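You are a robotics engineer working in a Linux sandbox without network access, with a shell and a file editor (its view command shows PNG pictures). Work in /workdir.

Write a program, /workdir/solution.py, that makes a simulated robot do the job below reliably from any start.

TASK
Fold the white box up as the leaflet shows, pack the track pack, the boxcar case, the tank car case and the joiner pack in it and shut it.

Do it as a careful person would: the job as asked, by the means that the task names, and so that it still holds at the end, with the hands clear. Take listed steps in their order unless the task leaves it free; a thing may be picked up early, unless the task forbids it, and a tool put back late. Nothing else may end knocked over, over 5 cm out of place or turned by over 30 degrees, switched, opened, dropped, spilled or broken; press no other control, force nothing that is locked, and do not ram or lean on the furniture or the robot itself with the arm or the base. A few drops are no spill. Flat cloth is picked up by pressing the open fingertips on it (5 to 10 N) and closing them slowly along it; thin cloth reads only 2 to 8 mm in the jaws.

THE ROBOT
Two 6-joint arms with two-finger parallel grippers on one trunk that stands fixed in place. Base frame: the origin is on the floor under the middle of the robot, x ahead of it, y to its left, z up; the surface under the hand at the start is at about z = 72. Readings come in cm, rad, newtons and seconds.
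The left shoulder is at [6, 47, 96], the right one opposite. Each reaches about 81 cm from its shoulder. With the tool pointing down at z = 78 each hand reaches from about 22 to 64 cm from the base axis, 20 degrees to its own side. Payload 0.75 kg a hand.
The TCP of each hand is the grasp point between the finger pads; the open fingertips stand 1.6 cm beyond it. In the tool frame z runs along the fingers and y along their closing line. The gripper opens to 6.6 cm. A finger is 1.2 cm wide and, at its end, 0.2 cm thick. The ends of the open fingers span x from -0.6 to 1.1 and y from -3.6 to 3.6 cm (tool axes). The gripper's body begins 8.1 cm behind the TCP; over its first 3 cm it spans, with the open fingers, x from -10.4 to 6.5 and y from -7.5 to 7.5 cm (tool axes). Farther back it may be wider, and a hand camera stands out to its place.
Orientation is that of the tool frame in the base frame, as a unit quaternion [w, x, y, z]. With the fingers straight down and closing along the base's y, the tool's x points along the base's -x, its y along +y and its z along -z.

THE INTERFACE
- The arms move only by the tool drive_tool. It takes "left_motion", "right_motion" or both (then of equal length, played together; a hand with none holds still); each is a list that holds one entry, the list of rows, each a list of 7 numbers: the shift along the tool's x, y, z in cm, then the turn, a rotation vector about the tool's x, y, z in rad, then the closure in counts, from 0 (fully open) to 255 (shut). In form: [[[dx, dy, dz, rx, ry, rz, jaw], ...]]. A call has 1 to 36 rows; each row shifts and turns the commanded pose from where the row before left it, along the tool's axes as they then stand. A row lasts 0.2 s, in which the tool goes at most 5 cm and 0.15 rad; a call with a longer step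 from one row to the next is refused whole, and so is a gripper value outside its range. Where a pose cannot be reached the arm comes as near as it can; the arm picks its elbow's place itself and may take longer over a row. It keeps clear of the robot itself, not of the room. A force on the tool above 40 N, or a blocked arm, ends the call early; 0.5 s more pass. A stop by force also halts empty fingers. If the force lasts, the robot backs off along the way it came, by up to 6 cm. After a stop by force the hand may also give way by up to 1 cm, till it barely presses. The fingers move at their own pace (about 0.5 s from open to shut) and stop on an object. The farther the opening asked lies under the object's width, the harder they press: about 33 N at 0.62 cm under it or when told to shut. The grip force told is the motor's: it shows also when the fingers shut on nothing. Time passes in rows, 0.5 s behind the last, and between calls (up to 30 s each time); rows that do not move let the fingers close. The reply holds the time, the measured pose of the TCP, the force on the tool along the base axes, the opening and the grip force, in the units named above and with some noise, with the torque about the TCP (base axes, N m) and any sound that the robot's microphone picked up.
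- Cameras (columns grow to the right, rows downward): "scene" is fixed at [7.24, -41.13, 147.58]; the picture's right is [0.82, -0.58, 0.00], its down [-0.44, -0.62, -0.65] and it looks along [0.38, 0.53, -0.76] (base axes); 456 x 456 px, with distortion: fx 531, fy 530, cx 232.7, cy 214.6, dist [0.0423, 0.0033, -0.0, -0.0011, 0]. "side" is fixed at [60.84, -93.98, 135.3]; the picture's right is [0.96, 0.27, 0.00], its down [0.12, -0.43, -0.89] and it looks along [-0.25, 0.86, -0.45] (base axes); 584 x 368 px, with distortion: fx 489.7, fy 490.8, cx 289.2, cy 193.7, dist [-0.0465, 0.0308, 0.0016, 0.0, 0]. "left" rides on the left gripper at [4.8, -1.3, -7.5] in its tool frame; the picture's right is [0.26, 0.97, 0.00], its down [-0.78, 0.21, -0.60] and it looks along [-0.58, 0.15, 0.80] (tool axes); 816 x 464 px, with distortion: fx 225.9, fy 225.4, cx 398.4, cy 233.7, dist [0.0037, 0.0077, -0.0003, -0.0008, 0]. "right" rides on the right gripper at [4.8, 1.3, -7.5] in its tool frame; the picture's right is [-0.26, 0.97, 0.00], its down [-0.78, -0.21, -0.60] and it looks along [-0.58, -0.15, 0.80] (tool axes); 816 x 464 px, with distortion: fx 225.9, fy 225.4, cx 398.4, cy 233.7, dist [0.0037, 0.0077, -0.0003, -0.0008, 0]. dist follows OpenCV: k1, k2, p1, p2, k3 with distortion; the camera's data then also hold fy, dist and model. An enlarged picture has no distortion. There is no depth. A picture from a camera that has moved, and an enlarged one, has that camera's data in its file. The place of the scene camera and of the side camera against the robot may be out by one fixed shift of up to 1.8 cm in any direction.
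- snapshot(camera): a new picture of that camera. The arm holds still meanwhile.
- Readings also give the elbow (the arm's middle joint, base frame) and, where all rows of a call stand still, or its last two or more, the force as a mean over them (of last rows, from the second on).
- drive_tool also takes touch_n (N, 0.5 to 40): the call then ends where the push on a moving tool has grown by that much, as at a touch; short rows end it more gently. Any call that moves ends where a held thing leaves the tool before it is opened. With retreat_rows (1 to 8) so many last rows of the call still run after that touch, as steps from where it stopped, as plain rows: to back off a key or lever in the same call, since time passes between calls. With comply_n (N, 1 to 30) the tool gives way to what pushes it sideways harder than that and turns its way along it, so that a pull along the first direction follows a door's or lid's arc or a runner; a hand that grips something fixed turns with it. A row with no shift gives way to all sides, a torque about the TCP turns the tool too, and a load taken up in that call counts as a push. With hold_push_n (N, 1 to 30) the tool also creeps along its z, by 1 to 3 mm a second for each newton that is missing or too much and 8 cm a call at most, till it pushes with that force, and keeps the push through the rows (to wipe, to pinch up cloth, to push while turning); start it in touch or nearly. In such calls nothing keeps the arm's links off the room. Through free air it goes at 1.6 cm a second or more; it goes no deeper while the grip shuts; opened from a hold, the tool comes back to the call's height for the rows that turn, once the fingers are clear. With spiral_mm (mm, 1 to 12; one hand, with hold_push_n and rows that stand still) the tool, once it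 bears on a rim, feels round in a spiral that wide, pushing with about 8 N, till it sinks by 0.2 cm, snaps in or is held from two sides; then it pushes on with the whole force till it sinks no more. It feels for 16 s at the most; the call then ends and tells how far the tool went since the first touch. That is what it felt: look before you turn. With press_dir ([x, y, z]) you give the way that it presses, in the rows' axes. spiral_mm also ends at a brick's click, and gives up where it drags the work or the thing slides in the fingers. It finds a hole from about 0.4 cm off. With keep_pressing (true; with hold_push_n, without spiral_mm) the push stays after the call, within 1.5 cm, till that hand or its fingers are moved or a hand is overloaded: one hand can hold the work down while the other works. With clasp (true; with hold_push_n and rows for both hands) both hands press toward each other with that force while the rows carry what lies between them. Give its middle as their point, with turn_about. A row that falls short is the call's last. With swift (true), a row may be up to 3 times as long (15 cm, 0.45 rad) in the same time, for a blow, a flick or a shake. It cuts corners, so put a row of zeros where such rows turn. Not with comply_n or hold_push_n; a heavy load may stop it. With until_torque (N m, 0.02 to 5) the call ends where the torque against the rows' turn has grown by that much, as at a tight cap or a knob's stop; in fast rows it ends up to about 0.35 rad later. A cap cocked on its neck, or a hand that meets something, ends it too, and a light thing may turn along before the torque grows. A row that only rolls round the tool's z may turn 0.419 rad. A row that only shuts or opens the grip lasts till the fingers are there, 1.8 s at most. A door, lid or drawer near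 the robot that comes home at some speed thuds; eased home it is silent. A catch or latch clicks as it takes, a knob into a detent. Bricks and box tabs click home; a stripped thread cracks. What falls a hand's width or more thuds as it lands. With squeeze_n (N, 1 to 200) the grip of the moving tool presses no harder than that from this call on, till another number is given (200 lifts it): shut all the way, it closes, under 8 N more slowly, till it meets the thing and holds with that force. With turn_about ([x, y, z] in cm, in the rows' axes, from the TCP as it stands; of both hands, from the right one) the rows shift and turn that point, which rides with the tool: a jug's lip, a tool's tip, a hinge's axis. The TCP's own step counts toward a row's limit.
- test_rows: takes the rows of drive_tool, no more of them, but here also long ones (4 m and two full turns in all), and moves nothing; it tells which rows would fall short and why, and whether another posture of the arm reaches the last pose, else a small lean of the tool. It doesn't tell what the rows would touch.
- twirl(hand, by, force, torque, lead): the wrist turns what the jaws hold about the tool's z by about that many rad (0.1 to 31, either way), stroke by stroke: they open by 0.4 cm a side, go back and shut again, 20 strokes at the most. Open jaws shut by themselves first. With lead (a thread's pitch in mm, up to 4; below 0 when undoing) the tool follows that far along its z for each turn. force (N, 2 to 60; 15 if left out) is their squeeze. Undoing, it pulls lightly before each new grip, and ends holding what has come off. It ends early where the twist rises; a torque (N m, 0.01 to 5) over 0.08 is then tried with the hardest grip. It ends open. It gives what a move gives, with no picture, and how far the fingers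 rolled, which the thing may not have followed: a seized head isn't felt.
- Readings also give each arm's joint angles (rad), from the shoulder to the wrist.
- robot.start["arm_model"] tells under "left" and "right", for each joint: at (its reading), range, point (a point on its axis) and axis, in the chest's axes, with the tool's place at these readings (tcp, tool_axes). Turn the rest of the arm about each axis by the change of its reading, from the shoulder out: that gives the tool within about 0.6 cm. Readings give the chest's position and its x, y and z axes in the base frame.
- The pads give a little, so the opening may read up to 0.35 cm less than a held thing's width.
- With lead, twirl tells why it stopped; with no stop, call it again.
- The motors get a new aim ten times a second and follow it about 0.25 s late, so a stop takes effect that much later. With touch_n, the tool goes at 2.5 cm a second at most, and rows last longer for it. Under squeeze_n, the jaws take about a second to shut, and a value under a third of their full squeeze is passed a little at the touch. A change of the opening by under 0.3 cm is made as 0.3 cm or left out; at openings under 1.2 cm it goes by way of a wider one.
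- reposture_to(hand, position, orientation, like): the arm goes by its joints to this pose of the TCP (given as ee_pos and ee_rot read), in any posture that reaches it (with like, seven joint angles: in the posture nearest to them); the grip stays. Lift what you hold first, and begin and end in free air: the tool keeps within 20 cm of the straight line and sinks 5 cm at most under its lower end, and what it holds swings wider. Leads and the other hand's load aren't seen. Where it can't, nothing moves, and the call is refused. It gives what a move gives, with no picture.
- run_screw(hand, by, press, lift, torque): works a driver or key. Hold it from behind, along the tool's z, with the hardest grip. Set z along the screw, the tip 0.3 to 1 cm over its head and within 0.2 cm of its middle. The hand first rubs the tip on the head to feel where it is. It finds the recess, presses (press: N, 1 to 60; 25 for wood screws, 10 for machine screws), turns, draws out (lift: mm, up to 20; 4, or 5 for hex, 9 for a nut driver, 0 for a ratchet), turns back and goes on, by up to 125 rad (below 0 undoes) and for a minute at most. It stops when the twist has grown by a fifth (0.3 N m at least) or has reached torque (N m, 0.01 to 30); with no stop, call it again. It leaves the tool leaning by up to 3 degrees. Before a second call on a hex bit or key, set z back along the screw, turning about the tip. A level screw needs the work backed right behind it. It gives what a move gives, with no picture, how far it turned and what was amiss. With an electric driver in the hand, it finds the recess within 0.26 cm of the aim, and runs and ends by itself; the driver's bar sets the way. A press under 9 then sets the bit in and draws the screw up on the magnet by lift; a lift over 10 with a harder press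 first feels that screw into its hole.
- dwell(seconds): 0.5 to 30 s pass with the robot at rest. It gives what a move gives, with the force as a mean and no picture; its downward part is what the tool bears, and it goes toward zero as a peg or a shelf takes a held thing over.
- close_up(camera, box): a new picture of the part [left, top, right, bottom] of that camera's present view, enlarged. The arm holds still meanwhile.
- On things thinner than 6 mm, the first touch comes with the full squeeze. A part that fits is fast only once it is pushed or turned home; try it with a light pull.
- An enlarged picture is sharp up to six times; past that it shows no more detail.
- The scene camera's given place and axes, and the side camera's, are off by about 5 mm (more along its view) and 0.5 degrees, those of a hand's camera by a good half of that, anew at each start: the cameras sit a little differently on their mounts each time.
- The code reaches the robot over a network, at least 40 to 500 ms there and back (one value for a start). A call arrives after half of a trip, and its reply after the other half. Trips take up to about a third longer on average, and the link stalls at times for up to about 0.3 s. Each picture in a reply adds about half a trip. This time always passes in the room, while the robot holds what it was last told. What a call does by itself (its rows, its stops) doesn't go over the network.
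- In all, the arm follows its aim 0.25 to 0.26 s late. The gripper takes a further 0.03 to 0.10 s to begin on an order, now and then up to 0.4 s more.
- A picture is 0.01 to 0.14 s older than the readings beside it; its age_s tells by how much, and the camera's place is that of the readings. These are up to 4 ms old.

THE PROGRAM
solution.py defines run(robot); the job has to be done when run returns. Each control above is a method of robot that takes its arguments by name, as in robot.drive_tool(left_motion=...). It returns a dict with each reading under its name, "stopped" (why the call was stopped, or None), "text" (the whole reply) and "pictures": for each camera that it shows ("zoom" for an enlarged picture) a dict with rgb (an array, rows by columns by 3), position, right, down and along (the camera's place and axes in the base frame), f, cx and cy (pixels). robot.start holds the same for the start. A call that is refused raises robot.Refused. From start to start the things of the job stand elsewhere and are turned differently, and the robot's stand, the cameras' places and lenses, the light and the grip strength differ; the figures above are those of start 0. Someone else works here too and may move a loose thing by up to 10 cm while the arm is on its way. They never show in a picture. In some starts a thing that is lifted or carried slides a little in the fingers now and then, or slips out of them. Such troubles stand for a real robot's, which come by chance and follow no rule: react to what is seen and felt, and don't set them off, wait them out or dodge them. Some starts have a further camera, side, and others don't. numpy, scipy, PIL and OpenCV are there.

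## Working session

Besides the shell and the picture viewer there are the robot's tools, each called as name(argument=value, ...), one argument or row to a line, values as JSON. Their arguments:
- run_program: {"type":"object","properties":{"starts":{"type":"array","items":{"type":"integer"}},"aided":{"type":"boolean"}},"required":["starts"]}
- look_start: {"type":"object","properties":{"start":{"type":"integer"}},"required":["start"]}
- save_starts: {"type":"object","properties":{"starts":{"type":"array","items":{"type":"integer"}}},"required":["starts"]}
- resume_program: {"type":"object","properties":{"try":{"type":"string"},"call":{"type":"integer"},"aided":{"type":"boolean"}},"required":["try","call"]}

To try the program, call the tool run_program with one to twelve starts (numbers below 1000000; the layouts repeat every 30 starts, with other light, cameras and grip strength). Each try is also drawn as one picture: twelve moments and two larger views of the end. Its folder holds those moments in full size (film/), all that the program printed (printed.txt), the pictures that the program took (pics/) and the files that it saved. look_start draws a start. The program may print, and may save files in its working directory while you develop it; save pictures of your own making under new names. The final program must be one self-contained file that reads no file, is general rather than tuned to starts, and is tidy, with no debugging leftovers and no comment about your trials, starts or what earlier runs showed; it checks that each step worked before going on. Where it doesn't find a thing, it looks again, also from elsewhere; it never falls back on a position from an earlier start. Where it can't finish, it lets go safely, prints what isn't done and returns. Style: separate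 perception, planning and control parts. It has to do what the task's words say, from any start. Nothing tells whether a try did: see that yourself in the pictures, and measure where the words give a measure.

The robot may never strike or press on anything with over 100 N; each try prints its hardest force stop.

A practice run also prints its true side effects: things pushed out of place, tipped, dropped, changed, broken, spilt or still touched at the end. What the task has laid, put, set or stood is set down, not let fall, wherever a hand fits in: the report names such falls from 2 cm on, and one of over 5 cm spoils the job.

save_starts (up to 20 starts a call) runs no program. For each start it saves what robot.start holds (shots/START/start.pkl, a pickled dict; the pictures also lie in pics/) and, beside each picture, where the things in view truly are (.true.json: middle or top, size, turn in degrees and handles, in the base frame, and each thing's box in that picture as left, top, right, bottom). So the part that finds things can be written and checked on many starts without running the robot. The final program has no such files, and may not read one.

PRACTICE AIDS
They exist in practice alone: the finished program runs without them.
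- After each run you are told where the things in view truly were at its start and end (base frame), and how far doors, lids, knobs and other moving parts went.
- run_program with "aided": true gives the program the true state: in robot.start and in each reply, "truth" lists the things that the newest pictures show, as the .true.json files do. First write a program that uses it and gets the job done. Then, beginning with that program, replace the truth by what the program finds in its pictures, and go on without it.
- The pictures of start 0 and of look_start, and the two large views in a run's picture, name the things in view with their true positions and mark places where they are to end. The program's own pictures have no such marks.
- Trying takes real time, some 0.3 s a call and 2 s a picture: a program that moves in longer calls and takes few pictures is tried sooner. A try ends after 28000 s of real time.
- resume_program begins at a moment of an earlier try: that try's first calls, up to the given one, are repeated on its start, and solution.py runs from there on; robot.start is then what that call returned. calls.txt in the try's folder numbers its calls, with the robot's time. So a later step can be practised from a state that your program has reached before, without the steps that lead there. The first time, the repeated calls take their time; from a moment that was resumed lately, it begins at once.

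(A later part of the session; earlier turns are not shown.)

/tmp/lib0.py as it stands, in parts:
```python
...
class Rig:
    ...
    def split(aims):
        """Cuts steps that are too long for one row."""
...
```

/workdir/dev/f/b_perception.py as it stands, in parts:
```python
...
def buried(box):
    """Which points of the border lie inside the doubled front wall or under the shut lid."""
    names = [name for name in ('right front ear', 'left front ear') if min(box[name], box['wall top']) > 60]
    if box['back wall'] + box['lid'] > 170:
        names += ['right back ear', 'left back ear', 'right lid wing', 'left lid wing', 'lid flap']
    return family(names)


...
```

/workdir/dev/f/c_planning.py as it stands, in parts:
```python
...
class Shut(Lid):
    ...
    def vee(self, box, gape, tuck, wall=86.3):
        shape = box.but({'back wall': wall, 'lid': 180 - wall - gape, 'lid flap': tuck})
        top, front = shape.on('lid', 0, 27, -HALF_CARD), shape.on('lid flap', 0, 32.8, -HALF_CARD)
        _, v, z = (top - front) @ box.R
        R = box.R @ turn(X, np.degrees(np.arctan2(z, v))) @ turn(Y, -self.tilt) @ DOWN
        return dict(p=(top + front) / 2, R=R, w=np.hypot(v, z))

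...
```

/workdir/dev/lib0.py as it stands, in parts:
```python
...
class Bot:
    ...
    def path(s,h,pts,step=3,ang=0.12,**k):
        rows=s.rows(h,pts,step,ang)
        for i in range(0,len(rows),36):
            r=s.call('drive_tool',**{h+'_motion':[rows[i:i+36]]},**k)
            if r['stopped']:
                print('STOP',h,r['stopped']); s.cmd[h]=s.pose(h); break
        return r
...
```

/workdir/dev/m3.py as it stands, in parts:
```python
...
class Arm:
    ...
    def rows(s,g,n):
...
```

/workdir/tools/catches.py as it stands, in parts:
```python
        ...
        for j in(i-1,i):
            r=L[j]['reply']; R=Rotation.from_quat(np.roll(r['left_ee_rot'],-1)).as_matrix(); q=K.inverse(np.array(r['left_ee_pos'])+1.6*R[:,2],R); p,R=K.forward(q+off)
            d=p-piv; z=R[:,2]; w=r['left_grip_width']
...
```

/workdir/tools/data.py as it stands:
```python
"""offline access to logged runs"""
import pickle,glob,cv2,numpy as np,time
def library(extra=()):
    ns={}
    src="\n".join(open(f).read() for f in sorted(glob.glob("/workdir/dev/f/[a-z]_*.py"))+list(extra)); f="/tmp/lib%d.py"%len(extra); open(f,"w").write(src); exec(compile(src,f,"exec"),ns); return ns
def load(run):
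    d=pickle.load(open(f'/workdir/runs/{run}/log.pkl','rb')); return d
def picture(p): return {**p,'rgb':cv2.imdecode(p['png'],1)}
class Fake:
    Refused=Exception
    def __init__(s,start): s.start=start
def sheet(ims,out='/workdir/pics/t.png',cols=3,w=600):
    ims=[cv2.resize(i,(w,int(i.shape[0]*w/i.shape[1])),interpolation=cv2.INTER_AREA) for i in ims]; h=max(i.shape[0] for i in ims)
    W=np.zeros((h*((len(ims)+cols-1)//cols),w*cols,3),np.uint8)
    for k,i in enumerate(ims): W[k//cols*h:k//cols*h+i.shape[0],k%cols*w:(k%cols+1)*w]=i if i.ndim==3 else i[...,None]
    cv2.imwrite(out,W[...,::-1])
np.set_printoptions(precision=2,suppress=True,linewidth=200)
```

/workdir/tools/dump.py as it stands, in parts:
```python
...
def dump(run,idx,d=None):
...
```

```bash
cd /workdir; cat dev/hook.py; cat dev/hy.py; cat dev/mk2.sh; cat tools/dump.py tools/shots.py; ls runs/064_start46 | head; grep -c . runs/064_start*/diag.txt
```

```text
import pickle, time
np.set_printoptions(precision=2,suppress=True,linewidth=200)
LOG=[]; TRUTH={}; SEEN={}
def note(r):
    SEEN.clear(); SEEN.update({t['name'].replace('white box ',''):t for t in r.get('truth') or []}); TRUTH.update(SEEN)
_call=Rig.call
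def logged(self,name,**k):
    r=_call(self,name,**k); note(r)
    LOG.append(dict(name=name,args=k,reply={a:b for a,b in r.items() if a!='pictures'},pics={c:{**{a:b for a,b in p.items() if a!='rgb'},'png':cv2.imencode('.jpg',p['rgb'],[1,97,cv2.IMWRITE_JPEG_SAMPLING_FACTOR,cv2.IMWRITE_JPEG_SAMPLING_FACTOR_444])[1]} for c,p in r.get('pictures',{}).items()},tag=TAG[0]))
    return r
TAG=[None]
Rig.call=logged
def save(robot,**more):
    st=dict(robot.start); st['pictures']={c:{a:b for a,b in p.items() if a!='rgb'} for c,p in st.get('pictures',{}).items()}
    pickle.dump(dict(start=st,log=LOG,**more),open('log.pkl','wb'))
def true_box():
    t=TRUTH['white box']; return Box(*t['centre'][:2],t['yaw'],{k:v['now'] for k,v in TRUTH.items() if 'now' in v})


import traceback
AID=False; DIAG=open('diag.txt','w'); OBS=[]; APP=[]; STATES=[]; SPOTS=[]; FRESH=set()
_note=note
def note(r): _note(r); FRESH.update(SEEN)
def short(k): return k if k in PLACE else ''.join(w[0] for w in k.split())
class Hybrid(Job):
    gauge=None
    def say(s,*a): print('#%d t%.0f'%(len(LOG),s.rig.reply['t']),*a,file=DIAG,flush=True)
    def state(s):
        r=s.room
        return copy.deepcopy(dict(n=len(LOG),box=s.box.state,gauge=s.gauge,waiting=s.waiting,doubts=s.doubts,clicks=s.rig.clicks,room=(r.edge,r.wall,r.leaflet.place,{k:(v.place,v.base) for k,v in r.slabs.items()}),
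            arms={a.name:dict(mount=a.eye.mount,values=a.eye.values,grey=a.eye.grey,**{k:v for k,v in vars(a).items() if k not in('rig','nominal','eye')}) for a in s.arms}))
    def to_cal(s,x,y,yaw):
        t,c=s.gauge; return np.r_[Box(*c).at(*Box(*t).local(np.array([x,y,0.])))[:2],yaw+c[2]-t[2]]
    def truth(s,names=()):
        if not TRUTH: return None
        for name in names:
            if name not in FRESH:
                c=s.scene; d=true_box().on(name,*PANELS[name][1])+TABLE-c['position']; z=d@c['along']; H,W=c['rgb'].shape[:2]
                u=np.clip(c['cx']+c['f']*(d@c['right'])/z,30,W-30); v=np.clip(c['cy']+c['f']*(d@c['down'])/z,30,H-30)
                s.rig.call('close_up',camera='scene',box=[int(x) for x in(u-30,v-30,u+30,v+30)])
        b=true_box(); return b.moved(s.to_cal(*b.place))
    def survey(s):
        s.scene=s.rig.robot.start['pictures']['scene']; super().survey(); r=s.room
        if TRUTH: s.gauge=true_box().place,s.box.place
        s.say('survey',s.box.place,s.gauge and s.gauge[0],'edge %.1f wall %.1f'%(r.edge,r.wall),r.leaflet.place,{k[:4]:v.place.round(1).tolist() for k,v in r.slabs.items()})
    def observe(s,arm):
        groups=s.doubts; names=[n for g in groups for n in g]; FRESH.clear(); n0=len(LOG); before=s.state(); err=None; t0=time.process_time()
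        try: super().observe(arm)
        except Trouble as e: err=e
        n1=len(LOG); T=s.truth(names); OBS.append(dict(before,n1=n1,arm=arm.name,groups=groups,got=None if err else s.box.state,true=T and T.state,fresh=set(FRESH),tilt=T and TRUTH['white box']['tilt']))
        pics=sum(e['name']=='snapshot' for e in LOG[n0:n1])
        if T is None:
            s.say('obs',len(OBS)-1,arm.name[0],pics,'FAIL '+str(err) if err else '',' '.join('%s %.1f'%(short(k),s.box[k]) for k in[*PLACE,*names]))
            if err: raise err
            return
        d={k:s.box[k]-T[k] for k in[*PLACE,*names]}; bad=err or max(abs(d['x']),abs(d['y']),abs(d['yaw'])/4,*[abs(d[k])/14 for k in names])>0.5
        drift={short(k):(round(T[k]),round(s.box[k])) for k in FRESH if k in PANELS and k not in names and abs(T[k]-s.box[k])>4}
        s.say('obs',len(OBS)-1,arm.name[0],pics,'cpu%.0f'%(time.process_time()-t0),'FAIL '+str(err) if err else 'BAD' if bad else '',' '.join('%s %.1f(%+.1f)'%(short(k),T[k],d[k]) for k in d),drift or '','tilt %s'%TRUTH['white box']['tilt'] if TRUTH['white box']['tilt'] else '')
        if err: raise err
    def approach(s,arm,goal):
        FRESH.clear(); before=s.state(); k=len(OBS)
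        try: super().approach(arm,goal)
        finally:
            n1=[i for i in range(before['n'],len(LOG)) if LOG[i]['name']=='snapshot']; T=s.truth()
            if len(OBS)>k: s.say('app looked again')
            if n1: APP.append(dict(before,n1=n1[0]+1,true=T and T.state))
    def spot(s,name,views,near=None):
        ok=super().spot(name,views,near); t=TRUTH.get(name); got=s.room.slabs.get(name); d=''
        if s.gauge and t and got:
            d=got.place-s.to_cal(*t['centre'][:2],t['yaw']); d[2]=(d[2]+90)%180-90; d='err %s z %s tilt %s'%(d.round(1),t['foot_top_z'],t['tilt'])
        if s.views:
            SPOTS.append(dict(s.state(),name=name,count=len(views),near=near,true=t))
            s.say('spot',name[:5],'' if ok else 'UNSEEN',len(views),*(['%.2f'%got.clearness,got.base,'TIPPED' if got.size[2]>3 else '',s.box.local(got.place*[1,1,0])[:2].round(1) if got.base==FLOOR else got.place.round(1)] if got else []),d)
        return ok
    def look_afresh(s): s.say('afresh'); super().look_afresh()
    def shift(s,place): s.say('shift',s.box.place,place); super().shift(place)
    def lift_edge(s,way):
        r=super().lift_edge(way); s.say('lift',short(way.name),way.arm.name[0],way.along,way.flip,r); return r
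    def latch(s,way,box): super().latch(way,box); s.say('latch',s.rig.clicks)
    def carry(s,way): s.say('carry',way.name,way.arm.name,way.lean,way.roll,'%.1f %.1f'%(way.limit,s.room.fitness(way,s.box))); super().carry(way)
    def rake(s,name): s.say('RAKE',name); super().rake(name); s.say('raked to',s.room.slabs[name].place)
    def achieve(s,name,step):
        def g():
            if s.room: STATES.append(dict(s.state(),step=name))
            TAG[0]=name; s.say('==',name,s.attempt or '')
            try: step()
            except (Trouble,ValueError) as e: s.say('TROUBLE',repr(e),[x.name+':%d'%x.lineno for x in traceback.extract_tb(e.__traceback__)[1:] if x.name not in('g','play','send','go')]); raise
        return super().achieve(name,g)
def run(robot):
    note(robot.start); job=Hybrid(robot)
    try:
        undone=job.work(); print('undone',undone); job.say('END',undone)
    except Exception: traceback.print_exc(limit=-3,file=DIAG); DIAG.flush(); print('CRASH')
    finally: save(robot,obs=OBS,app=APP,states=STATES,spots=SPOTS)
#!/bin/bash
cd /workdir/dev; cat f/[a-z]_*.py "$@" > ../solution.py; cd ..; python3 -c "import runpy; runpy.run_path('solution.py')"
"""dump.py run first last : calibrated fingertip in the box frame, force, width"""
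import sys; sys.path.insert(0,'/workdir/tools')
from data import *
import re
L=library(); globals().update(L)
def arms_of(d):
    st=dict(d['start']); st['pictures']={c:{**p,'rgb':None} for c,p in st['pictures'].items()}
    rig=Rig(Fake(st)); S=d['states'][0]
    for a in rig.arms: a.eye.mount=S['arms'][a.name]['mount']; a.eye.learn(S['arms'][a.name]['values']); a.eye.grey=S['arms'][a.name]['grey']
    return rig
def box_at(d,n):
    c=[o for o in d['obs'] if o['n1']<=n and (o['got'] or o['true'])]
    s=(c[-1]['got'] or c[-1]['true']) if c else d['states'][0]['box']
    return Box(s['x'],s['y'],s['yaw'],s)
def dump(run,idx,d=None):
    d=d or load(run); rig=arms_of(d); box=box_at(d,idx[0]); print(run,'box',box.place)
    for i in idx:
        l=d['log'][i-1]; r=l['reply']
        if 't' not in r: continue
        rig.reply=r
        for a in rig.arms:
            if a.name+'_motion' not in l['args'] and l['name']=='drive_tool': continue
            p,R=a.pose(); z=R[:,2]@box.R; n=len(l['args'].get(a.name+'_motion',[[]])[0])
            note=r['stopped'] or ''
            m=re.search(r'[^.]*out of reach[^\n]*',r['text']); note+=m[0][:200] if m else ''
            print(i,a.name[0],'r%d'%n,box.local(p).round(2),'lean %.0f %.0f'%tuple(np.degrees(np.arcsin(z[:2]))),'F',(np.array(r[a.name+'_force'])@box.R).round(),'w',r[a.name+'_grip_width'],r[a.name+'_finger_force'],l['args'].get('squeeze_n',''),note[:230],''.join(re.findall('heard.*',r['text'])))
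if __name__=='__main__':
    dump(sys.argv[1],range(int(sys.argv[2]),int(sys.argv[3])+1))
"""shots.py run n1 n2 ... : the snapshots nearest after these calls"""
import sys; sys.path.insert(0,'/workdir/tools')
from data import *
ims=[]; d=None
for a in sys.argv[1:]:
    if not a.isdigit(): d=load(a); continue
    i=next(i for i in range(int(a)-1,len(d['log'])) if d['log'][i]['name']=='snapshot')
    im=picture(list(d['log'][i]['pics'].values())[0])['rgb'].copy(); cv2.putText(im,str(i+1),(10,30),0,1,(0,255,0),2); ims.append(im)
sheet(ims,cols=3,w=560)
calls.txt
diag.txt
film
film.png
log.pkl
pics
printed.txt
solution.py
runs/064_start32/diag.txt:125
runs/064_start37/diag.txt:117
runs/064_start38/diag.txt:79
runs/064_start46/diag.txt:150
runs/064_start51/diag.txt:130
runs/064_start59/diag.txt:191
```

```bash
cd /workdir; grep -v "^ *APP" runs/064_start46/diag.txt | cut -c1-200 | tail -75
```

```text
#773 t2083 obs 46 l 2 cpu1 BAD x 40.9(+0.0) y 30.1(-0.1) yaw -18.1(+0.7) llw 3.8(+8.3)  
#773 t2083 TROUBLE Trouble('the left lid wing does not stay up') ['raise_flap:1884']
#773 t2083 afresh
#777 t2090 obs 47 l 2 cpu1  x 40.9(+0.0) y 30.1(-0.1) yaw -18.1(+0.7)  
#777 t2090 == fold the left wing 1
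#793 t2129 obs 48 l 2 cpu2  x 41.5(-0.0) y 30.4(-0.3) yaw -20.1(+0.5) llw 32.5(+3.2)  
#806 t2167 obs 49 l 2 cpu2  x 41.8(+0.0) y 30.2(-0.1) yaw -21.1(+0.8) llw 55.4(+2.6)  
#821 t2209 obs 50 l 2 cpu1  x 42.2(-0.0) y 30.2(-0.2) yaw -20.1(-0.3) llw 100.4(-3.3) {'rlw': (100, 104)} 
#821 t2209 == fold the tuck flap 
#828 t2229 obs 51 l 2 cpu1  x 42.2(+0.0) y 30.2(-0.2) yaw -20.1(-0.0)  
#829 t2236 app looked again
#842 t2260 lift lf l 0 1 True
#847 t2269 obs 52 l 2 cpu1  x 42.2(-0.1) y 30.1(-0.1) yaw -20.1(-0.1) lf 10.9(-1.1)  
#861 t2303 obs 53 l 2 cpu2  x 41.6(-0.0) y 29.1(-0.2) yaw -20.1(+0.1) lf 29.2(-3.6)  
#867 t2321 obs 54 l 2 cpu1  x 41.6(-0.1) y 29.1(-0.2) yaw -20.1(+0.2)  
#868 t2328 app looked again
#878 t2354 obs 55 l 2 cpu1  x 41.6(-0.0) y 29.1(-0.1) yaw -20.1(+0.0) lf 51.6(+2.4)  
#878 t2354 == raise the back wall 
#878 t2354 shift [ 41.62  29.03 -20.1 ] [40. 12. 10.]
#885 t2378 obs 56 l 2 cpu1  x 41.6(-0.1) y 29.1(-0.2) yaw -20.1(-0.0)  
#886 t2385 app looked again
#899 t2412 obs 57 l 2 cpu1  x 39.8(+0.3) y 12.3(-0.3) yaw 9.9(+0.1)  
#926 t2498 obs 58 l 2 cpu4  x 40.7(-0.0) y 14.0(-0.4) yaw 16.9(+0.4) bw 29.6(-3.9) l 7.6(+3.0) {'lbe': (90, 85)} 
#926 t2498 == pack the box 
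#931 t2520 spot track  2 0.57 0.6  [ 56.4  -7.  -89. ] err [ 0.4 -0.2  0.1] z [72.6, 74.4] tilt 0
#931 t2520 spot boxca  2 0.91 0.6  [ 42.4  -6.9 -88.5] err [ 0.3 -0.2 -0.4] z [72.6, 74.7] tilt 0
#931 t2520 spot tank   2 0.70 0.6  [49.3 -7.  87.5] err [ 0.2 -0.2  2.6] z [72.6, 74.7] tilt 0
#931 t2520 spot joine  2 0.94 0.6  [63.1 -7.1 83. ] err [ 0.1 -0.1  0.1] z [72.6, 74.6] tilt 0
#936 t2569 spot boxca  1 0.40 0.6  [ 42.1  -6.  -85.5] err [0.1 0.7 2.6] z [72.6, 74.7] tilt 0
#936 t2569 carry boxcar case left -30 0 1.1 1.1
#964 t2628 obs 59 l 4 cpu19  x 44.3(+0.0) y 15.6(-0.3) yaw 20.9(+0.3)  
#964 t2628 spot boxca  5 0.67 0.16  [-4.3 -3.8] err [ 0.1 -0.2 -0.6] z [72.2, 74.3] tilt 0
#969 t2653 spot boxca  2 0.66 0.16  [-4.2 -3.6] err [ 0.1 -0.1  2.6] z [72.2, 74.3] tilt 0
#969 t2653 TROUBLE Trouble('no hand can reach the work') ['fill:2120', 'stow:2102', 'choose:1170']
#969 t2653 afresh
#973 t2678 obs 60 l 2 cpu1  x 44.3(+0.0) y 15.6(-0.3) yaw 20.9(+0.2)  
#973 t2678 == pack the box 1
#977 t2685 spot boxca  2 0.65 0.16  [-4.2 -3.7] err [ 0.1 -0.1  1.1] z [72.2, 74.3] tilt 0
#977 t2685 TROUBLE Trouble('no hand can reach the work') ['fill:2120', 'stow:2102', 'choose:1170']
#977 t2685 afresh
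#982 t2712 obs 61 l 2 cpu1  x 44.3(+0.0) y 15.6(-0.3) yaw 20.9(+0.2)  
#982 t2712 == pack the box 2
#986 t2720 spot boxca  2 0.64 0.16  [-4.2 -3.7] err [ 0.1 -0.1  1.6] z [72.2, 74.3] tilt 0
#986 t2720 TROUBLE Trouble('no hand can reach the work') ['fill:2120', 'stow:2102', 'choose:1170']
#986 t2720 afresh
#991 t2747 obs 62 l 2 cpu1  x 44.3(+0.0) y 15.6(-0.3) yaw 20.9(+0.2)  
#991 t2747 == pack the box 3
#995 t2755 spot boxca  2 0.65 0.16  [-4.3 -3.7] err [ 0.1 -0.1 -0.4] z [72.2, 74.3] tilt 0
#995 t2755 TROUBLE Trouble('no hand can reach the work') ['fill:2120', 'stow:2102', 'choose:1170']
#995 t2755 afresh
#1000 t2779 obs 63 l 2 cpu1  x 44.3(-0.0) y 15.6(-0.3) yaw 20.9(+0.2)  
#1000 t2779 == pack the box 4
#1004 t2787 spot boxca  2 0.78 0.16  [-4.3 -3.8] err [ 0.1 -0.2 -0.6] z [72.2, 74.3] tilt 0
#1004 t2787 TROUBLE Trouble('no hand can reach the work') ['fill:2120', 'stow:2102', 'choose:1170']
#1004 t2787 afresh
#1009 t2811 obs 64 l 2 cpu1  x 44.3(-0.1) y 15.6(-0.3) yaw 20.9(+0.2)  
#1009 t2811 == pack the box 5
#1013 t2818 spot boxca  2 0.85 0.16  [-4.3 -3.9] err [ 0.1 -0.2 -0.4] z [72.2, 74.3] tilt 0
#1013 t2818 TROUBLE Trouble('no hand can reach the work') ['fill:2120', 'stow:2102', 'choose:1170']
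#1013 t2818 afresh
#1018 t2841 obs 65 l 2 cpu1  x 44.3(+0.0) y 15.6(-0.3) yaw 20.9(+0.3)  
#1018 t2841 == pack the box 6
#1022 t2849 spot boxca  2 0.60 0.16  [-4.2 -3.7] err [ 0.1 -0.1 -1.4] z [72.2, 74.3] tilt 0
#1022 t2849 TROUBLE Trouble('no hand can reach the work') ['fill:2120', 'stow:2102', 'choose:1170']
#1022 t2849 afresh
#1026 t2876 obs 66 l 2 cpu1  x 44.3(-0.0) y 15.6(-0.2) yaw 20.9(+0.2)  
#1026 t2876 == pack the box 7
#1030 t2883 spot boxca  2 0.69 0.16  [-4.3 -3.8] err [ 0.  -0.1 -0.2] z [72.2, 74.3] tilt 0
#1030 t2883 TROUBLE Trouble('no hand can reach the work') ['fill:2120', 'stow:2102', 'choose:1170']
#1030 t2883 afresh
#1035 t2912 obs 67 l 2 cpu1  x 44.3(+0.0) y 15.6(-0.3) yaw 20.9(+0.2)  
#1035 t2912 == pack the box 8
#1039 t2920 spot boxca  2 0.65 0.16  [-4.3 -3.8] err [ 0.1 -0.2  0.6] z [72.2, 74.3] tilt 0
#1039 t2920 TROUBLE Trouble('no hand can reach the work') ['fill:2120', 'stow:2102', 'choose:1170']
#1040 t2944 END ['pack the box', 'check the packs', 'shut the lid']
```

```bash
cd /workdir; cat tools/data.py; cat > tools/trace.py <<'E'
"""trace.py run first last : true box state call by call"""
import sys; sys.path.insert(0,'/workdir/tools')
from data import *
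d=load(sys.argv[1])
for i in range(int(sys.argv[2]),int(sys.argv[3])+1):
    l=d['log'][i-1]; r=l['reply']; T={t['name'].replace('white box ',''):t for t in r.get('truth') or []}
    b=T.get('white box')
    s=' '.join('%s %.1f'%(''.join(w[0] for w in k.split()),v['now']) for k,v in T.items() if 'now' in v and k in sys.argv[4:])
    print(i,l['name'][:5],[k[0] for k in l['args'] if k.endswith('motion')],'t%.0f'%r.get('t',0),b and (b['centre'],b['yaw'],b['tilt']),s,np.round(r.get('left_ee_pos',[])),np.round(r.get('right_ee_pos',[])),(r.get('stopped') or '')[:60])
E
python3 tools/trace.py 064_start46 899 964 "back wall" lid
```

```text
"""offline access to logged runs"""
import pickle,glob,cv2,numpy as np,time
def library(extra=()):
    ns={}
    src="\n".join(open(f).read() for f in sorted(glob.glob("/workdir/dev/f/[a-z]_*.py"))+list(extra)); f="/tmp/lib%d.py"%len(extra); open(f,"w").write(src); exec(compile(src,f,"exec"),ns); return ns
def load(run):
    d=pickle.load(open(f'/workdir/runs/{run}/log.pkl','rb')); return d
def picture(p): return {**p,'rgb':cv2.imdecode(p['png'],1)}
class Fake:
    Refused=Exception
    def __init__(s,start): s.start=start
def sheet(ims,out='/workdir/pics/t.png',cols=3,w=600):
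    ims=[cv2.resize(i,(w,int(i.shape[0]*w/i.shape[1])),interpolation=cv2.INTER_AREA) for i in ims]; h=max(i.shape[0] for i in ims)
    W=np.zeros((h*((len(ims)+cols-1)//cols),w*cols,3),np.uint8)
    for k,i in enumerate(ims): W[k//cols*h:k//cols*h+i.shape[0],k%cols*w:(k%cols+1)*w]=i if i.ndim==3 else i[...,None]
    cv2.imwrite(out,W[...,::-1])
np.set_printoptions(precision=2,suppress=True,linewidth=200)
899 snaps [] t0 ([38.9, 12.6, 72.1], 11.0, 0) bw 0.1 [] [] 
900 drive ['l'] t2418 ([38.9, 12.6, 72.1], 11.0, 0) l -0.1 bw 0.1 [27. 47. 99.] [ 29. -36.  99.] 
901 drive ['r'] t2426 ([38.9, 12.6, 72.1], 11.0, 0)  [27. 47. 99.] [43. -6. 89.] 
902 drive ['r'] t2430 ([38.9, 12.6, 72.1], 11.0, 0)  [27. 47. 99.] [41.  4. 82.] 
903 snaps [] t0 ([38.9, 12.6, 72.1], 11.0, 0)  [] [] 
904 drive ['r'] t2431 ([38.9, 12.6, 72.1], 11.0, 0)  [27. 47. 99.] [40.  4. 81.] 
905 drive ['r'] t2432 ([38.9, 12.6, 72.1], 11.0, 0)  [27. 47. 99.] [40.  4. 80.] 
906 drive ['r'] t2434 ([38.9, 12.6, 72.1], 11.0, 0)  [27. 47. 99.] [40.  4. 76.] 
907 drive ['r'] t2435 ([38.9, 12.6, 72.1], 11.0, 0)  [27. 47. 99.] [40.  4. 76.] 
908 drive ['r'] t2435 ([38.9, 12.6, 72.1], 11.0, 0)  [27. 47. 99.] [40.  4. 76.] 
909 drive ['r'] t2437 ([38.9, 12.9, 72.1], 11.0, 0)  [27. 47. 99.] [40.  4. 76.] 
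910 drive ['l'] t2443 ([38.8, 12.9, 72.2], 11.0, 0) l 0.0 [33. 49. 79.] [40.  4. 76.] 
911 drive ['l'] t2444 ([38.8, 12.9, 72.2], 11.0, 0) l 0.0 [33. 49. 78.] [40.  4. 76.] 
912 drive ['l'] t2445 ([38.8, 12.9, 72.2], 11.0, 0) l 0.0 [33. 49. 78.] [40.  4. 76.] 
913 drive ['r'] t2447 ([38.8, 12.5, 74.4], 11.0, 16) l -1.4 [33. 49. 78.] [40.  3. 76.] 
914 drive ['l'] t2449 ([38.8, 12.4, 74.3], 11.0, 15) l -1.4 [35. 39. 78.] [40.  3. 76.] 
915 drive ['l', 'r'] t2452 ([39.0, 12.9, 72.6], 11.0, 2) l 12.2 [35. 33. 87.] [40.  4. 76.] 
916 drive ['l'] t2457 ([39.0, 12.8, 72.5], 11.0, 1) l 24.3 [39. 17. 90.] [40.  4. 76.] 
917 dwell [] t2464 ([39.1, 12.8, 72.4], 11.0, 1) l 24.4 [39. 16. 90.] [40.  4. 76.] 
918 drive ['l'] t2472 ([39.0, 12.8, 72.2], 11.0, 0) l 9.4 [34. 41. 80.] [40.  4. 76.] 
919 drive ['l'] t2474 ([39.0, 12.9, 72.2], 11.0, 0)  [33. 49. 78.] [40.  4. 76.] 
920 drive ['r'] t2476 ([39.0, 12.9, 72.1], 11.0, 0) l 8.5 [33. 49. 78.] [38.  4. 81.] 
921 drive ['r'] t2484 ([39.3, 13.5, 72.1], 14.0, 0) l 7.7 bw 29.6 [33. 49. 78.] [ 35. -29.  98.] 
922 drive ['r'] t2487 ([39.4, 13.7, 72.1], 15.0, 0) l 7.7 bw 29.5 [33. 49. 78.] [ 29. -35.  99.] 
923 drive ['l'] t2495 ([39.6, 14.2, 72.1], 17.0, 0) l 7.6 bw 29.5 [ 47.  33. 103.] [ 29. -35.  99.] 
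924 snaps [] t0 ([39.6, 14.2, 72.1], 17.0, 0) l 7.6 bw 29.5 [] [] 
925 drive ['l'] t2498 ([39.7, 14.4, 72.1], 18.0, 0) l 7.6 bw 29.5 [47. 22. 97.] [ 29. -35.  99.] 
926 snaps [] t0 ([39.7, 14.4, 72.1], 18.0, 0) l 7.6 bw 29.6 [] [] 
927 drive ['l'] t2509 ([40.0, 15.1, 72.1], 22.0, 0) l 7.6 bw 29.6 [28. 47. 99.] [ 29. -35.  99.] 
928 drive ['r'] t2517 ([40.1, 15.5, 72.1], 24.0, 0) l 7.6 [28. 47. 99.] [ 53. -10.  90.] 
929 snaps [] t0 ([40.1, 15.5, 72.1], 24.0, 0) l 7.6 [] [] 
930 drive ['r'] t2520 ([40.1, 15.7, 72.1], 25.0, 0) l 7.6 [28. 47. 99.] [47. -4. 97.] 
931 snaps [] t0 ([40.1, 15.7, 72.1], 25.0, 0) l 7.6 [] [] 
932 drive ['r'] t2555 ([40.6, 17.7, 72.1], 35.0, 0) l 7.6 bw 29.3 [27. 47. 99.] [ 29. -35.  99.] 
933 drive ['r'] t2556 ([40.6, 17.8, 72.1], 35.0, 0) l 7.6 bw 29.3 [27. 47. 99.] [ 29. -35.  99.] 
934 drive ['l'] t2564 ([40.7, 18.2, 72.1], 37.0, 0) bw 29.3 [47. 15. 92.] [ 29. -35.  99.] 
935 drive ['l'] t2569 ([40.7, 18.5, 72.1], 39.0, 0) bw 29.3 [42. -5. 81.] [ 29. -35.  99.] 
936 snaps [] t0 ([40.7, 18.5, 72.1], 39.0, 0) bw 29.3 [] [] 
937 drive ['l'] t2570 ([40.7, 18.6, 72.1], 39.0, 0) bw 29.3 [42. -4. 77.] [ 29. -35.  99.] 
938 drive ['l'] t2571 ([40.7, 18.6, 72.1], 39.0, 0) bw 29.2 [41. -4. 77.] [ 29. -35.  99.] 
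939 drive ['l'] t2572 ([40.7, 18.7, 72.1], 40.0, 0) bw 29.2 [41. -4. 77.] [ 29. -35.  99.] 
940 drive ['l'] t2574 ([40.8, 18.7, 72.1], 40.0, 0) bw 29.2 [41. -4. 74.] [ 29. -35.  99.] 
941 drive ['l'] t2575 ([40.8, 18.8, 72.1], 40.0, 0) bw 29.2 [42. -4. 74.] [ 29. -35.  99.] 
942 drive ['l'] t2576 ([40.8, 18.8, 72.1], 41.0, 0) bw 29.2 [41. -4. 74.] [ 29. -35.  99.] 
943 drive ['l'] t2578 ([40.8, 19.0, 72.1], 41.0, 0) bw 29.2 [41. -4. 74.] [ 29. -35.  99.] 
944 drive ['l'] t2579 ([40.8, 19.0, 72.1], 42.0, 0) bw 29.3 [41. -4. 75.] [ 29. -35.  99.] 
945 drive ['l'] t2587 ([40.8, 19.4, 72.1], 44.0, 0) bw 29.3 [40. 11. 85.] [ 29. -35.  99.] 
946 drive ['l'] t2588 ([40.8, 19.5, 72.1], 44.0, 0) bw 29.5 [40. 13. 84.] [ 29. -35.  99.] 
947 drive ['l'] t2589 ([40.8, 19.6, 72.1], 44.0, 0) bw 29.6 [40. 13. 80.] [ 29. -35.  99.] 
948 drive ['l'] t2590 ([40.8, 19.6, 72.1], 44.0, 0) bw 29.7 [40. 13. 80.] [ 29. -35.  99.] 
949 drive ['l'] t2591 ([40.8, 19.7, 72.1], 45.0, 0) bw 29.7 [40. 12. 80.] [ 29. -35.  99.] 
950 drive ['l'] t2593 ([43.9, 16.0, 72.1], 23.0, 0) bw 28.2 [40. 12. 75.] [ 29. -35.  99.] 
951 drive ['l'] t2594 ([43.9, 16.0, 72.1], 23.0, 0) bw 28.2 [40. 12. 75.] [ 29. -35.  99.] 
952 drive ['l'] t2595 ([43.9, 16.0, 72.1], 23.0, 0) bw 28.2 [40. 12. 75.] [ 29. -35.  99.] 
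953 drive ['l'] t2596 ([43.9, 16.0, 72.1], 23.0, 0) bw 28.2 [40. 12. 75.] [ 29. -35.  99.] 
954 drive ['l'] t2598 ([43.4, 15.8, 72.1], 22.0, 0) bw 28.6 [40. 12. 74.] [ 29. -35.  99.] 
955 drive ['l'] t2600 ([43.3, 16.0, 72.1], 22.0, 0) bw 28.9 [39. 14. 82.] [ 29. -35.  99.] 
956 snaps [] t0 ([43.3, 16.0, 72.1], 22.0, 0) bw 28.9 [] [] 
957 drive ['l'] t2606 ([43.3, 16.0, 72.1], 22.0, 0) l 7.1 bw 28.9 [ 35.  33. 104.] [ 29. -35.  99.] 
958 snaps [] t0 ([43.3, 16.0, 72.1], 22.0, 0) l 7.1 bw 28.9 [] [] 
959 drive ['l'] t2609 ([43.3, 16.0, 72.1], 22.0, 0) l 7.1 bw 28.9 [41. 39. 97.] [ 29. -35.  99.] 
960 snaps [] t0 ([43.3, 16.0, 72.1], 22.0, 0) l 7.1 bw 28.9 [] [] 
961 drive ['l'] t2621 ([43.3, 16.0, 72.1], 22.0, 0) l 7.1 bw 28.9 [35. 21. 97.] [ 29. -35.  99.] 
962 snaps [] t0 ([43.3, 16.0, 72.1], 22.0, 0) l 7.1 bw 28.9 [] [] 
963 drive ['l'] t2628 ([43.3, 16.0, 72.1], 22.0, 0) l 7.1 bw 28.9 [24. 27. 97.] [ 29. -35.  99.] 
964 snaps [] t0 ([43.3, 16.0, 72.1], 22.0, 0) l 7.1 bw 28.9 [] [] 
```

View /workdir/runs/064_start46/film.png

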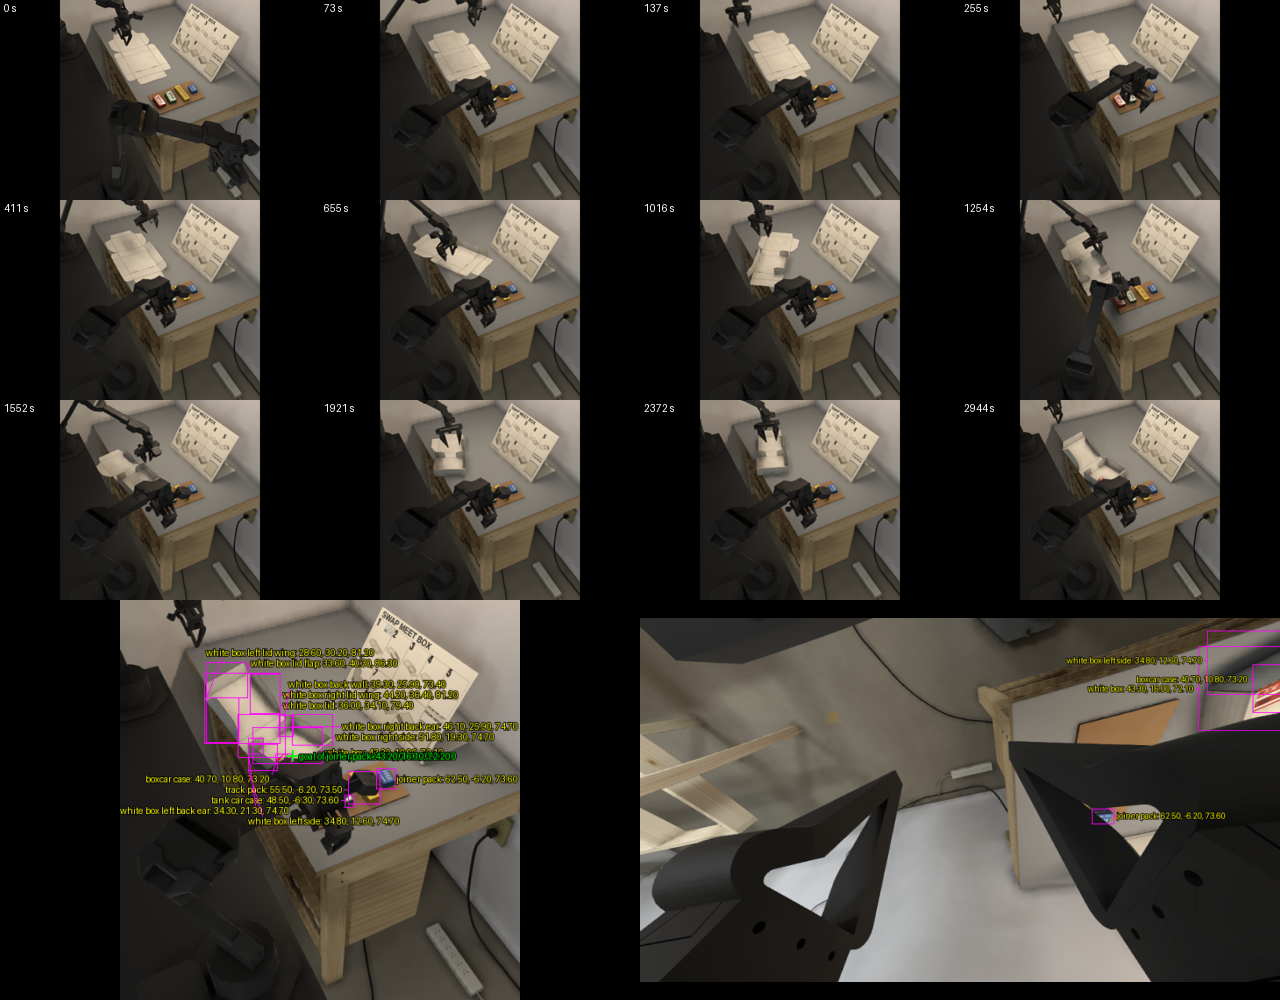

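```bash
cd /workdir; cat > tools/creep.py <<'E'
import sys,glob,os; sys.path.insert(0,'/workdir/tools')
from data import *
for p in sorted(glob.glob('/workdir/runs/06[34]_*')):
    run=os.path.basename(p); d=load(run); rows=[]
    last={}
    for i,l in enumerate(d['log']):
        r=l['reply']; T={t['name'].replace('white box ',''):t for t in r.get('truth') or []}; last.update(T)
        if l['tag'] in('raise the back wall','pack the box') and 't' in r and 'white box' in T:
            rows.append((i+1,l['tag'][:5],round(r['t']),T['white box']['centre'][:2],T['white box']['yaw'],last.get('back wall',{}).get('now'),last.get('lid',{}).get('now'),last.get('lid flap',{}).get('now'),last.get('right lid wing',{}).get('now'),last.get('left lid wing',{}).get('now')))
    k=[j for j,x in enumerate(rows) if x[1]=='pack ']
    if k: print(run,'max bw',max(x[5] or 0 for x in rows[:k[0]]),'| ',rows[k[0]-3][2:],rows[k[0]+4][2:5])
E
python3 tools/creep.py
```

```text
064_start32 max bw 36.8 |  (2171, [49.8, 10.1], 15.0, 36.8, 7.4, 52.3, 99.5, 95.9) (2238, [49.8, 10.1], 15.0)
064_start37 max bw 37.3 |  (2008, [46.8, 4.0], 11.0, 37.3, 7.7, 49.5, 98.8, 96.9) (2073, [46.8, 4.0], 11.0)
064_start46 max bw 29.6 |  (2487, [39.4, 13.7], 15.0, 29.5, 7.7, 50.8, 99.6, 100.1) (2556, [40.6, 17.8], 35.0)
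064_start51 max bw 37.0 |  (2408, [39.9, 11.9], 14.0, 37.0, 7.4, 55.6, 99.8, 96.4) (2481, [39.9, 11.9], 14.0)
064_start59 max bw 37.5 |  (2090, [31.2, 17.9], 3.0, 37.5, 7.5, 52.6, 97.7, 99.0) (2160, [31.2, 17.9], 3.0)
```

```bash
cd /workdir; python3 tools/dump.py 064_start46 904 921; python3 - <<'E'
import sys; sys.path.insert(0,'/workdir/tools')
from data import *
d=load('064_start46'); print(d['log'][930]['reply'].get('truth')[0])
for l in d['log'][925:960]:
    for t in l['reply'].get('truth') or []:
        if 'lid' in t['name'] : last=t
print(last)
E
```

```text
064_start46 box [40.1  11.99  9.99]
904 r r1 [ 0.15 -8.13  7.8 ] lean 25 0 F [1. 0. 3.] w 2.47 0.0   
905 r r1 [-0.1  -8.45  7.21] lean 25 -1 F [ -6. -10.   1.] w 2.47 0.0   
906 r r5 [-0.07 -8.46  2.68] lean 25 -1 F [ -7. -11.   3.] w 2.47 0.0   
907 r r1 [ 0.12 -8.09  2.91] lean 25 0 F [-3. -5. -1.] w 2.47 0.0   
908 r r1 [ 0.08 -7.91  2.88] lean 25 0 F [ 4.  5. -4.] w 2.47 0.2   
909 r r2 [ 0.   -7.91  2.83] lean 25 1 F [-0.  1.  0.] w 0.56 24.9 200  
910 l r29 [ 0.41 36.91  4.9 ] lean 1 -62 F [-2. -2.  4.] w 0.0 20.0   
911 l r1 [ 0.22 36.91  4.64] lean 0 -62 F [-4. -3.  4.] w 0.0 19.8   
912 l r1 [-0.04 36.97  4.55] lean -0 -62 F [3. 0. 1.] w 0.0 19.5   
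913 r r8 [-0.09 -8.71  2.79] lean 25 15 F [ 8. 10. -0.] w 0.56 24.8   
914 l r7 [ 0.15 26.59  4.61] lean -0 -62 F [ 4.  2. -7.] w 0.0 19.3   
915 l r11 [ 0.14 20.78 13.98] lean 0 -57 F [ 1.  1. -6.] w 0.0 19.8   
915 r r11 [ 0.18 -8.    3.09] lean 25 1 F [ -8. -12.   3.] w 0.56 25.1   
916 l r21 [ 0.74  3.36 17.18] lean 1 -42 F [-5.  5.  0.] w 0.0 19.3   
917 l r0 [ 0.8   3.26 17.23] lean 1 -42 F [-4.  5.  1.] w 0.0 20.2   
917 r r0 [ 0.21 -8.08  3.  ] lean 25 0 F [ -7. -10.   3.] w 0.55 24.7   
918 l r36 [ 0.17 28.73  5.85] lean 0 -62 F [-4. -2.  4.] w 0.0 19.7   
919 l r6 [ 0.09 36.96  4.38] lean -0 -62 F [-4. -3.  4.] w 0.0 19.3   
920 r r6 [-2.65 -8.04  7.82] lean 25 0 F [ 9. 11. -4.] w 2.45 0.1   
921 r r36 [-12.04 -40.18  24.73] lean 5 -3 F [ 7.  4. -0.] w 5.85 0.0   
{'name': 'white box', 'centre': [40.1, 15.7, 72.1], 'size': [18.2, 16.9, 0.2], 'yaw': 25.0, 'tilt': 0, 'foot_top_z': [72.0, 72.2]}
{'name': 'white box left lid wing', 'centre': [28.6, 30.2, 81.2], 'handles': [[28.8, 30.4, 83.3]], 'moves': 'turns', 'axis': [-0.3, 0.75, 0.59], 'pivot': [27.9, 30.9, 79.4], 'now': 100.0, 'shut_open': [90.0, 0.0]}
```

```bash
cd /workdir; python3 - <<'E'
import sys; sys.path.insert(0,'/workdir/tools')
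from dump import *
for run in ['064_start32','064_start37','064_start51','064_start59','064_start46']:
    d=load(run); idx=[i+1 for i,l in enumerate(d['log']) if l['tag']=='raise the back wall' and l['name']=='dwell'][0]
    dump(run,range(idx-2,idx+2),d)
    for i in range(idx-2,idx+6):
        T={t['name'].replace('white box ',''):t for t in d['log'][i-1]['reply'].get('truth') or []}
        print('    ',i,T['white box']['centre'],T['white box']['tilt'],{''.join(w[0] for w in k.split()):v['now'] for k,v in T.items() if 'now' in v and ('lid' in k or 'back' in k)}) if i in (idx,idx+1,idx+5) else 0
E
```

```text
064_start32 box [49.76  9.41 13.97]
760 l r11 [ 0.43 21.1  14.11] lean 0 -58 F [ 1.  1. -6.] w 0.0 13.8   
760 r r11 [ 0.09 -8.37  2.82] lean 35 0 F [-10. -10.   4.] w 0.54 23.9   
761 l r21 [ 0.89  3.79 17.72] lean 1 -43 F [-6.  6.  1.] w 0.0 14.3   
762 l r0 [ 1.    3.68 17.71] lean 2 -43 F [-3.  4.  1.] w 0.0 13.6   
762 r r0 [ 0.1  -8.35  2.73] lean 35 -0 F [-7. -6.  2.] w 0.54 23.5   
763 l r36 [ 0.32 28.95  5.93] lean 0 -62 F [-5. -1.  4.] w 0.0 13.8   
     762 [49.9, 10.1, 72.3] 1 {'lf': 52.4, 'l': 21.4, 'rlw': 99.5, 'llw': 96.0}
     763 [49.8, 10.1, 72.2] 1 {'lf': 52.3, 'l': 7.5}
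     767 [49.8, 10.1, 72.1] 0 {'lf': 52.3, 'l': 7.4, 'rlw': 99.5, 'llw': 95.9, 'bw': 36.8, 'rbe': 90.8, 'lbe': 90.2}
064_start37 box [46.81  4.26 11.98]
718 l r11 [ 0.31 21.02 14.14] lean 1 -58 F [-1.  2. -8.] w 0.0 10.6   
718 r r11 [ 0.19 -8.19  3.08] lean 25 -0 F [-9. -8.  4.] w 0.54 31.9   
719 l r21 [ 0.91  3.54 17.93] lean 2 -43 F [-6.  8.  0.] w 0.0 11.7   
720 l r0 [ 0.98  3.44 17.95] lean 2 -43 F [-5.  6.  1.] w 0.0 11.9   
720 r r0 [ 0.19 -8.18  2.98] lean 25 -0 F [-3. -4.  1.] w 0.54 31.5   
721 l r36 [ 0.16 28.9   5.86] lean 0 -62 F [ 2. -1.  2.] w 0.0 11.1   
     720 [46.9, 3.9, 72.3] 0 {'lf': 49.5, 'l': 21.9, 'rlw': 98.8, 'llw': 96.9}
     721 [46.9, 3.9, 72.1] 0 {'l': 7.9, 'lf': 49.5}
     725 [46.8, 4.0, 72.1] 0 {'lf': 49.5, 'l': 7.7, 'llw': 96.9, 'rlw': 98.8, 'bw': 37.3, 'lbe': 90.0, 'rbe': 90.7}
064_start51 box [39.96 12.14 14.63]
779 l r11 [-0.04 20.97 14.32] lean 1 -58 F [-2.  1. -6.] w 0.0 21.4   
779 r r11 [ 0.06 -8.07  3.06] lean 25 0 F [-10. -11.   4.] w 0.55 27.1   
780 l r21 [ 0.47  3.54 17.93] lean 2 -43 F [-5.  7.  0.] w 0.0 21.0   
781 l r0 [ 0.55  3.4  18.02] lean 2 -43 F [-4.  6.  0.] w 0.0 21.3   
781 r r0 [ 0.08 -8.06  2.93] lean 25 0 F [-3. -2. -0.] w 0.55 27.1   
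782 l r36 [-0.19 28.68  5.96] lean -0 -62 F [-4. -2.  5.] w 0.0 21.4   
     781 [40.0, 12.0, 72.5] 1 {'lf': 55.6, 'l': 21.6, 'rlw': 99.8, 'llw': 96.4}
     782 [39.9, 11.9, 72.3] 0 {'l': 7.8, 'lf': 55.6}
     786 [39.9, 11.9, 72.1] 0 {'lf': 55.6, 'l': 7.4, 'rlw': 99.8, 'llw': 96.4, 'bw': 37.0, 'rbe': 90.0, 'lbe': 90.0}
064_start59 box [31.11 18.06  4.48]
755 l r11 [-0.25 20.85 14.12] lean 1 -58 F [ 4.  5. -5.] w 0.0 21.4   
755 r r11 [ 0.14 -8.32  2.7 ] lean 25 0 F [ -7. -17.   3.] w 0.55 28.0   
756 l r21 [-0.01  3.65 17.18] lean 1 -42 F [-4.  5.  1.] w 0.0 21.7   
757 l r0 [ 0.12  3.57 17.24] lean 1 -42 F [-3.  4.  1.] w 0.0 22.3   
757 r r0 [ 0.1  -8.24  2.67] lean 25 0 F [ -4. -10.   3.] w 0.55 27.8   
758 l r36 [-0.15 28.8   5.81] lean 0 -62 F [-3. -2.  4.] w 0.0 21.6   
     757 [31.2, 17.8, 72.2] 1 {'l': 21.3, 'lf': 52.6, 'llw': 99.0, 'rlw': 97.7}
     758 [31.2, 17.9, 72.1] 0 {'l': 7.5, 'lf': 52.6, 'llw': 99.0}
     762 [31.2, 17.9, 72.1] 0 {'lf': 52.6, 'l': 7.5, 'llw': 99.0, 'rlw': 97.7, 'bw': 37.5, 'lbe': 90.0, 'rbe': 90.1}
064_start46 box [40.1  11.99  9.99]
915 l r11 [ 0.14 20.78 13.98] lean 0 -57 F [ 1.  1. -6.] w 0.0 19.8   
915 r r11 [ 0.18 -8.    3.09] lean 25 1 F [ -8. -12.   3.] w 0.56 25.1   
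916 l r21 [ 0.74  3.36 17.18] lean 1 -42 F [-5.  5.  0.] w 0.0 19.3   
917 l r0 [ 0.8   3.26 17.23] lean 1 -42 F [-4.  5.  1.] w 0.0 20.2   
917 r r0 [ 0.21 -8.08  3.  ] lean 25 0 F [ -7. -10.   3.] w 0.55 24.7   
918 l r36 [ 0.17 28.73  5.85] lean 0 -62 F [-4. -2.  4.] w 0.0 19.7   
     917 [39.1, 12.8, 72.4] 1 {'l': 24.4, 'lf': 50.9, 'rlw': 99.6, 'llw': 100.2}
     918 [39.0, 12.8, 72.2] 0 {'l': 9.4, 'lf': 50.9, 'rlw': 99.6}
     922 [39.4, 13.7, 72.1] 0 {'lf': 50.8, 'l': 7.7, 'rlw': 99.6, 'llw': 100.1, 'bw': 29.5, 'rbe': 90.0, 'lbe': 89.5}
```

```bash
cd /workdir; for r in runs/063_* runs/064_*; do echo $r $(stat -c %y $r/solution.py | cut -c12-19) $(stat -c %y $r/log.pkl | cut -c12-19) $(stat -c %y $r/film.png | cut -c12-19) first/last pic $(ls -tr $r/pics | head -1 | xargs -I{} stat -c %y $r/pics/{} | cut -c12-19) $(ls -t $r/pics | head -1 | xargs -I{} stat -c %y $r/pics/{} | cut -c12-19) $(ls $r/pics | wc -l) $(tail -1 $r/calls.txt | cut -c1-40); done; nproc; uptime
```

```text
runs/063_start0 09:03:02 09:39:54 00:00:00 first/last pic 00:00:00 00:00:00 372 918 2361.9 s snapshot
runs/063_start13 09:03:05 09:42:33 00:00:00 first/last pic 00:00:00 00:00:00 362 916 2713.6 s drive_tool
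runs/063_start15 09:02:36 09:39:23 00:00:00 first/last pic 00:00:00 00:00:00 350 888 2247.2 s snapshot
runs/063_start18 09:02:37 09:45:27 00:00:00 first/last pic 00:00:00 00:00:00 416 1035 2751.1 s drive_tool
runs/063_start20 09:03:04 09:41:27 00:00:00 first/last pic 00:00:00 00:00:00 362 906 2536.9 s snapshot
runs/063_start24 09:03:06 09:46:25 00:00:00 first/last pic 00:00:00 00:00:00 452 1136 2887.8 s drive_tool
runs/063_start7 09:02:36 09:37:46 00:00:00 first/last pic 00:00:00 00:00:00 194 318 1380.3 s snapshot
runs/063_start9 09:02:33 09:41:22 00:00:00 first/last pic 00:00:00 00:00:00 368 934 2416.7 s snapshot
runs/064_start32 10:47:39 11:51:04 00:00:00 first/last pic 00:00:00 00:00:00 400 1017 2861.8 s drive_tool
runs/064_start37 10:47:09 11:47:06 00:00:00 first/last pic 00:00:00 00:00:00 370 927 2547.7 s drive_tool
runs/064_start38 10:47:41 11:56:19 00:00:00 first/last pic 00:00:00 00:00:00 334 654 2640.2 s drive_tool
runs/064_start46 10:47:06 11:56:23 00:00:00 first/last pic 00:00:00 00:00:00 480 1040 2943.6 s drive_tool
runs/064_start51 10:47:08 11:57:29 00:00:00 first/last pic 00:00:00 00:00:00 410 1037 3136.6 s drive_tool
runs/064_start59 10:47:10 12:08:23 00:00:00 first/last pic 00:00:00 00:00:00 510 1129 3190.4 s drive_tool
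2
 12:16:06 up 10:26,  0 users,  load average: 0.15, 0.19, 0.44
```

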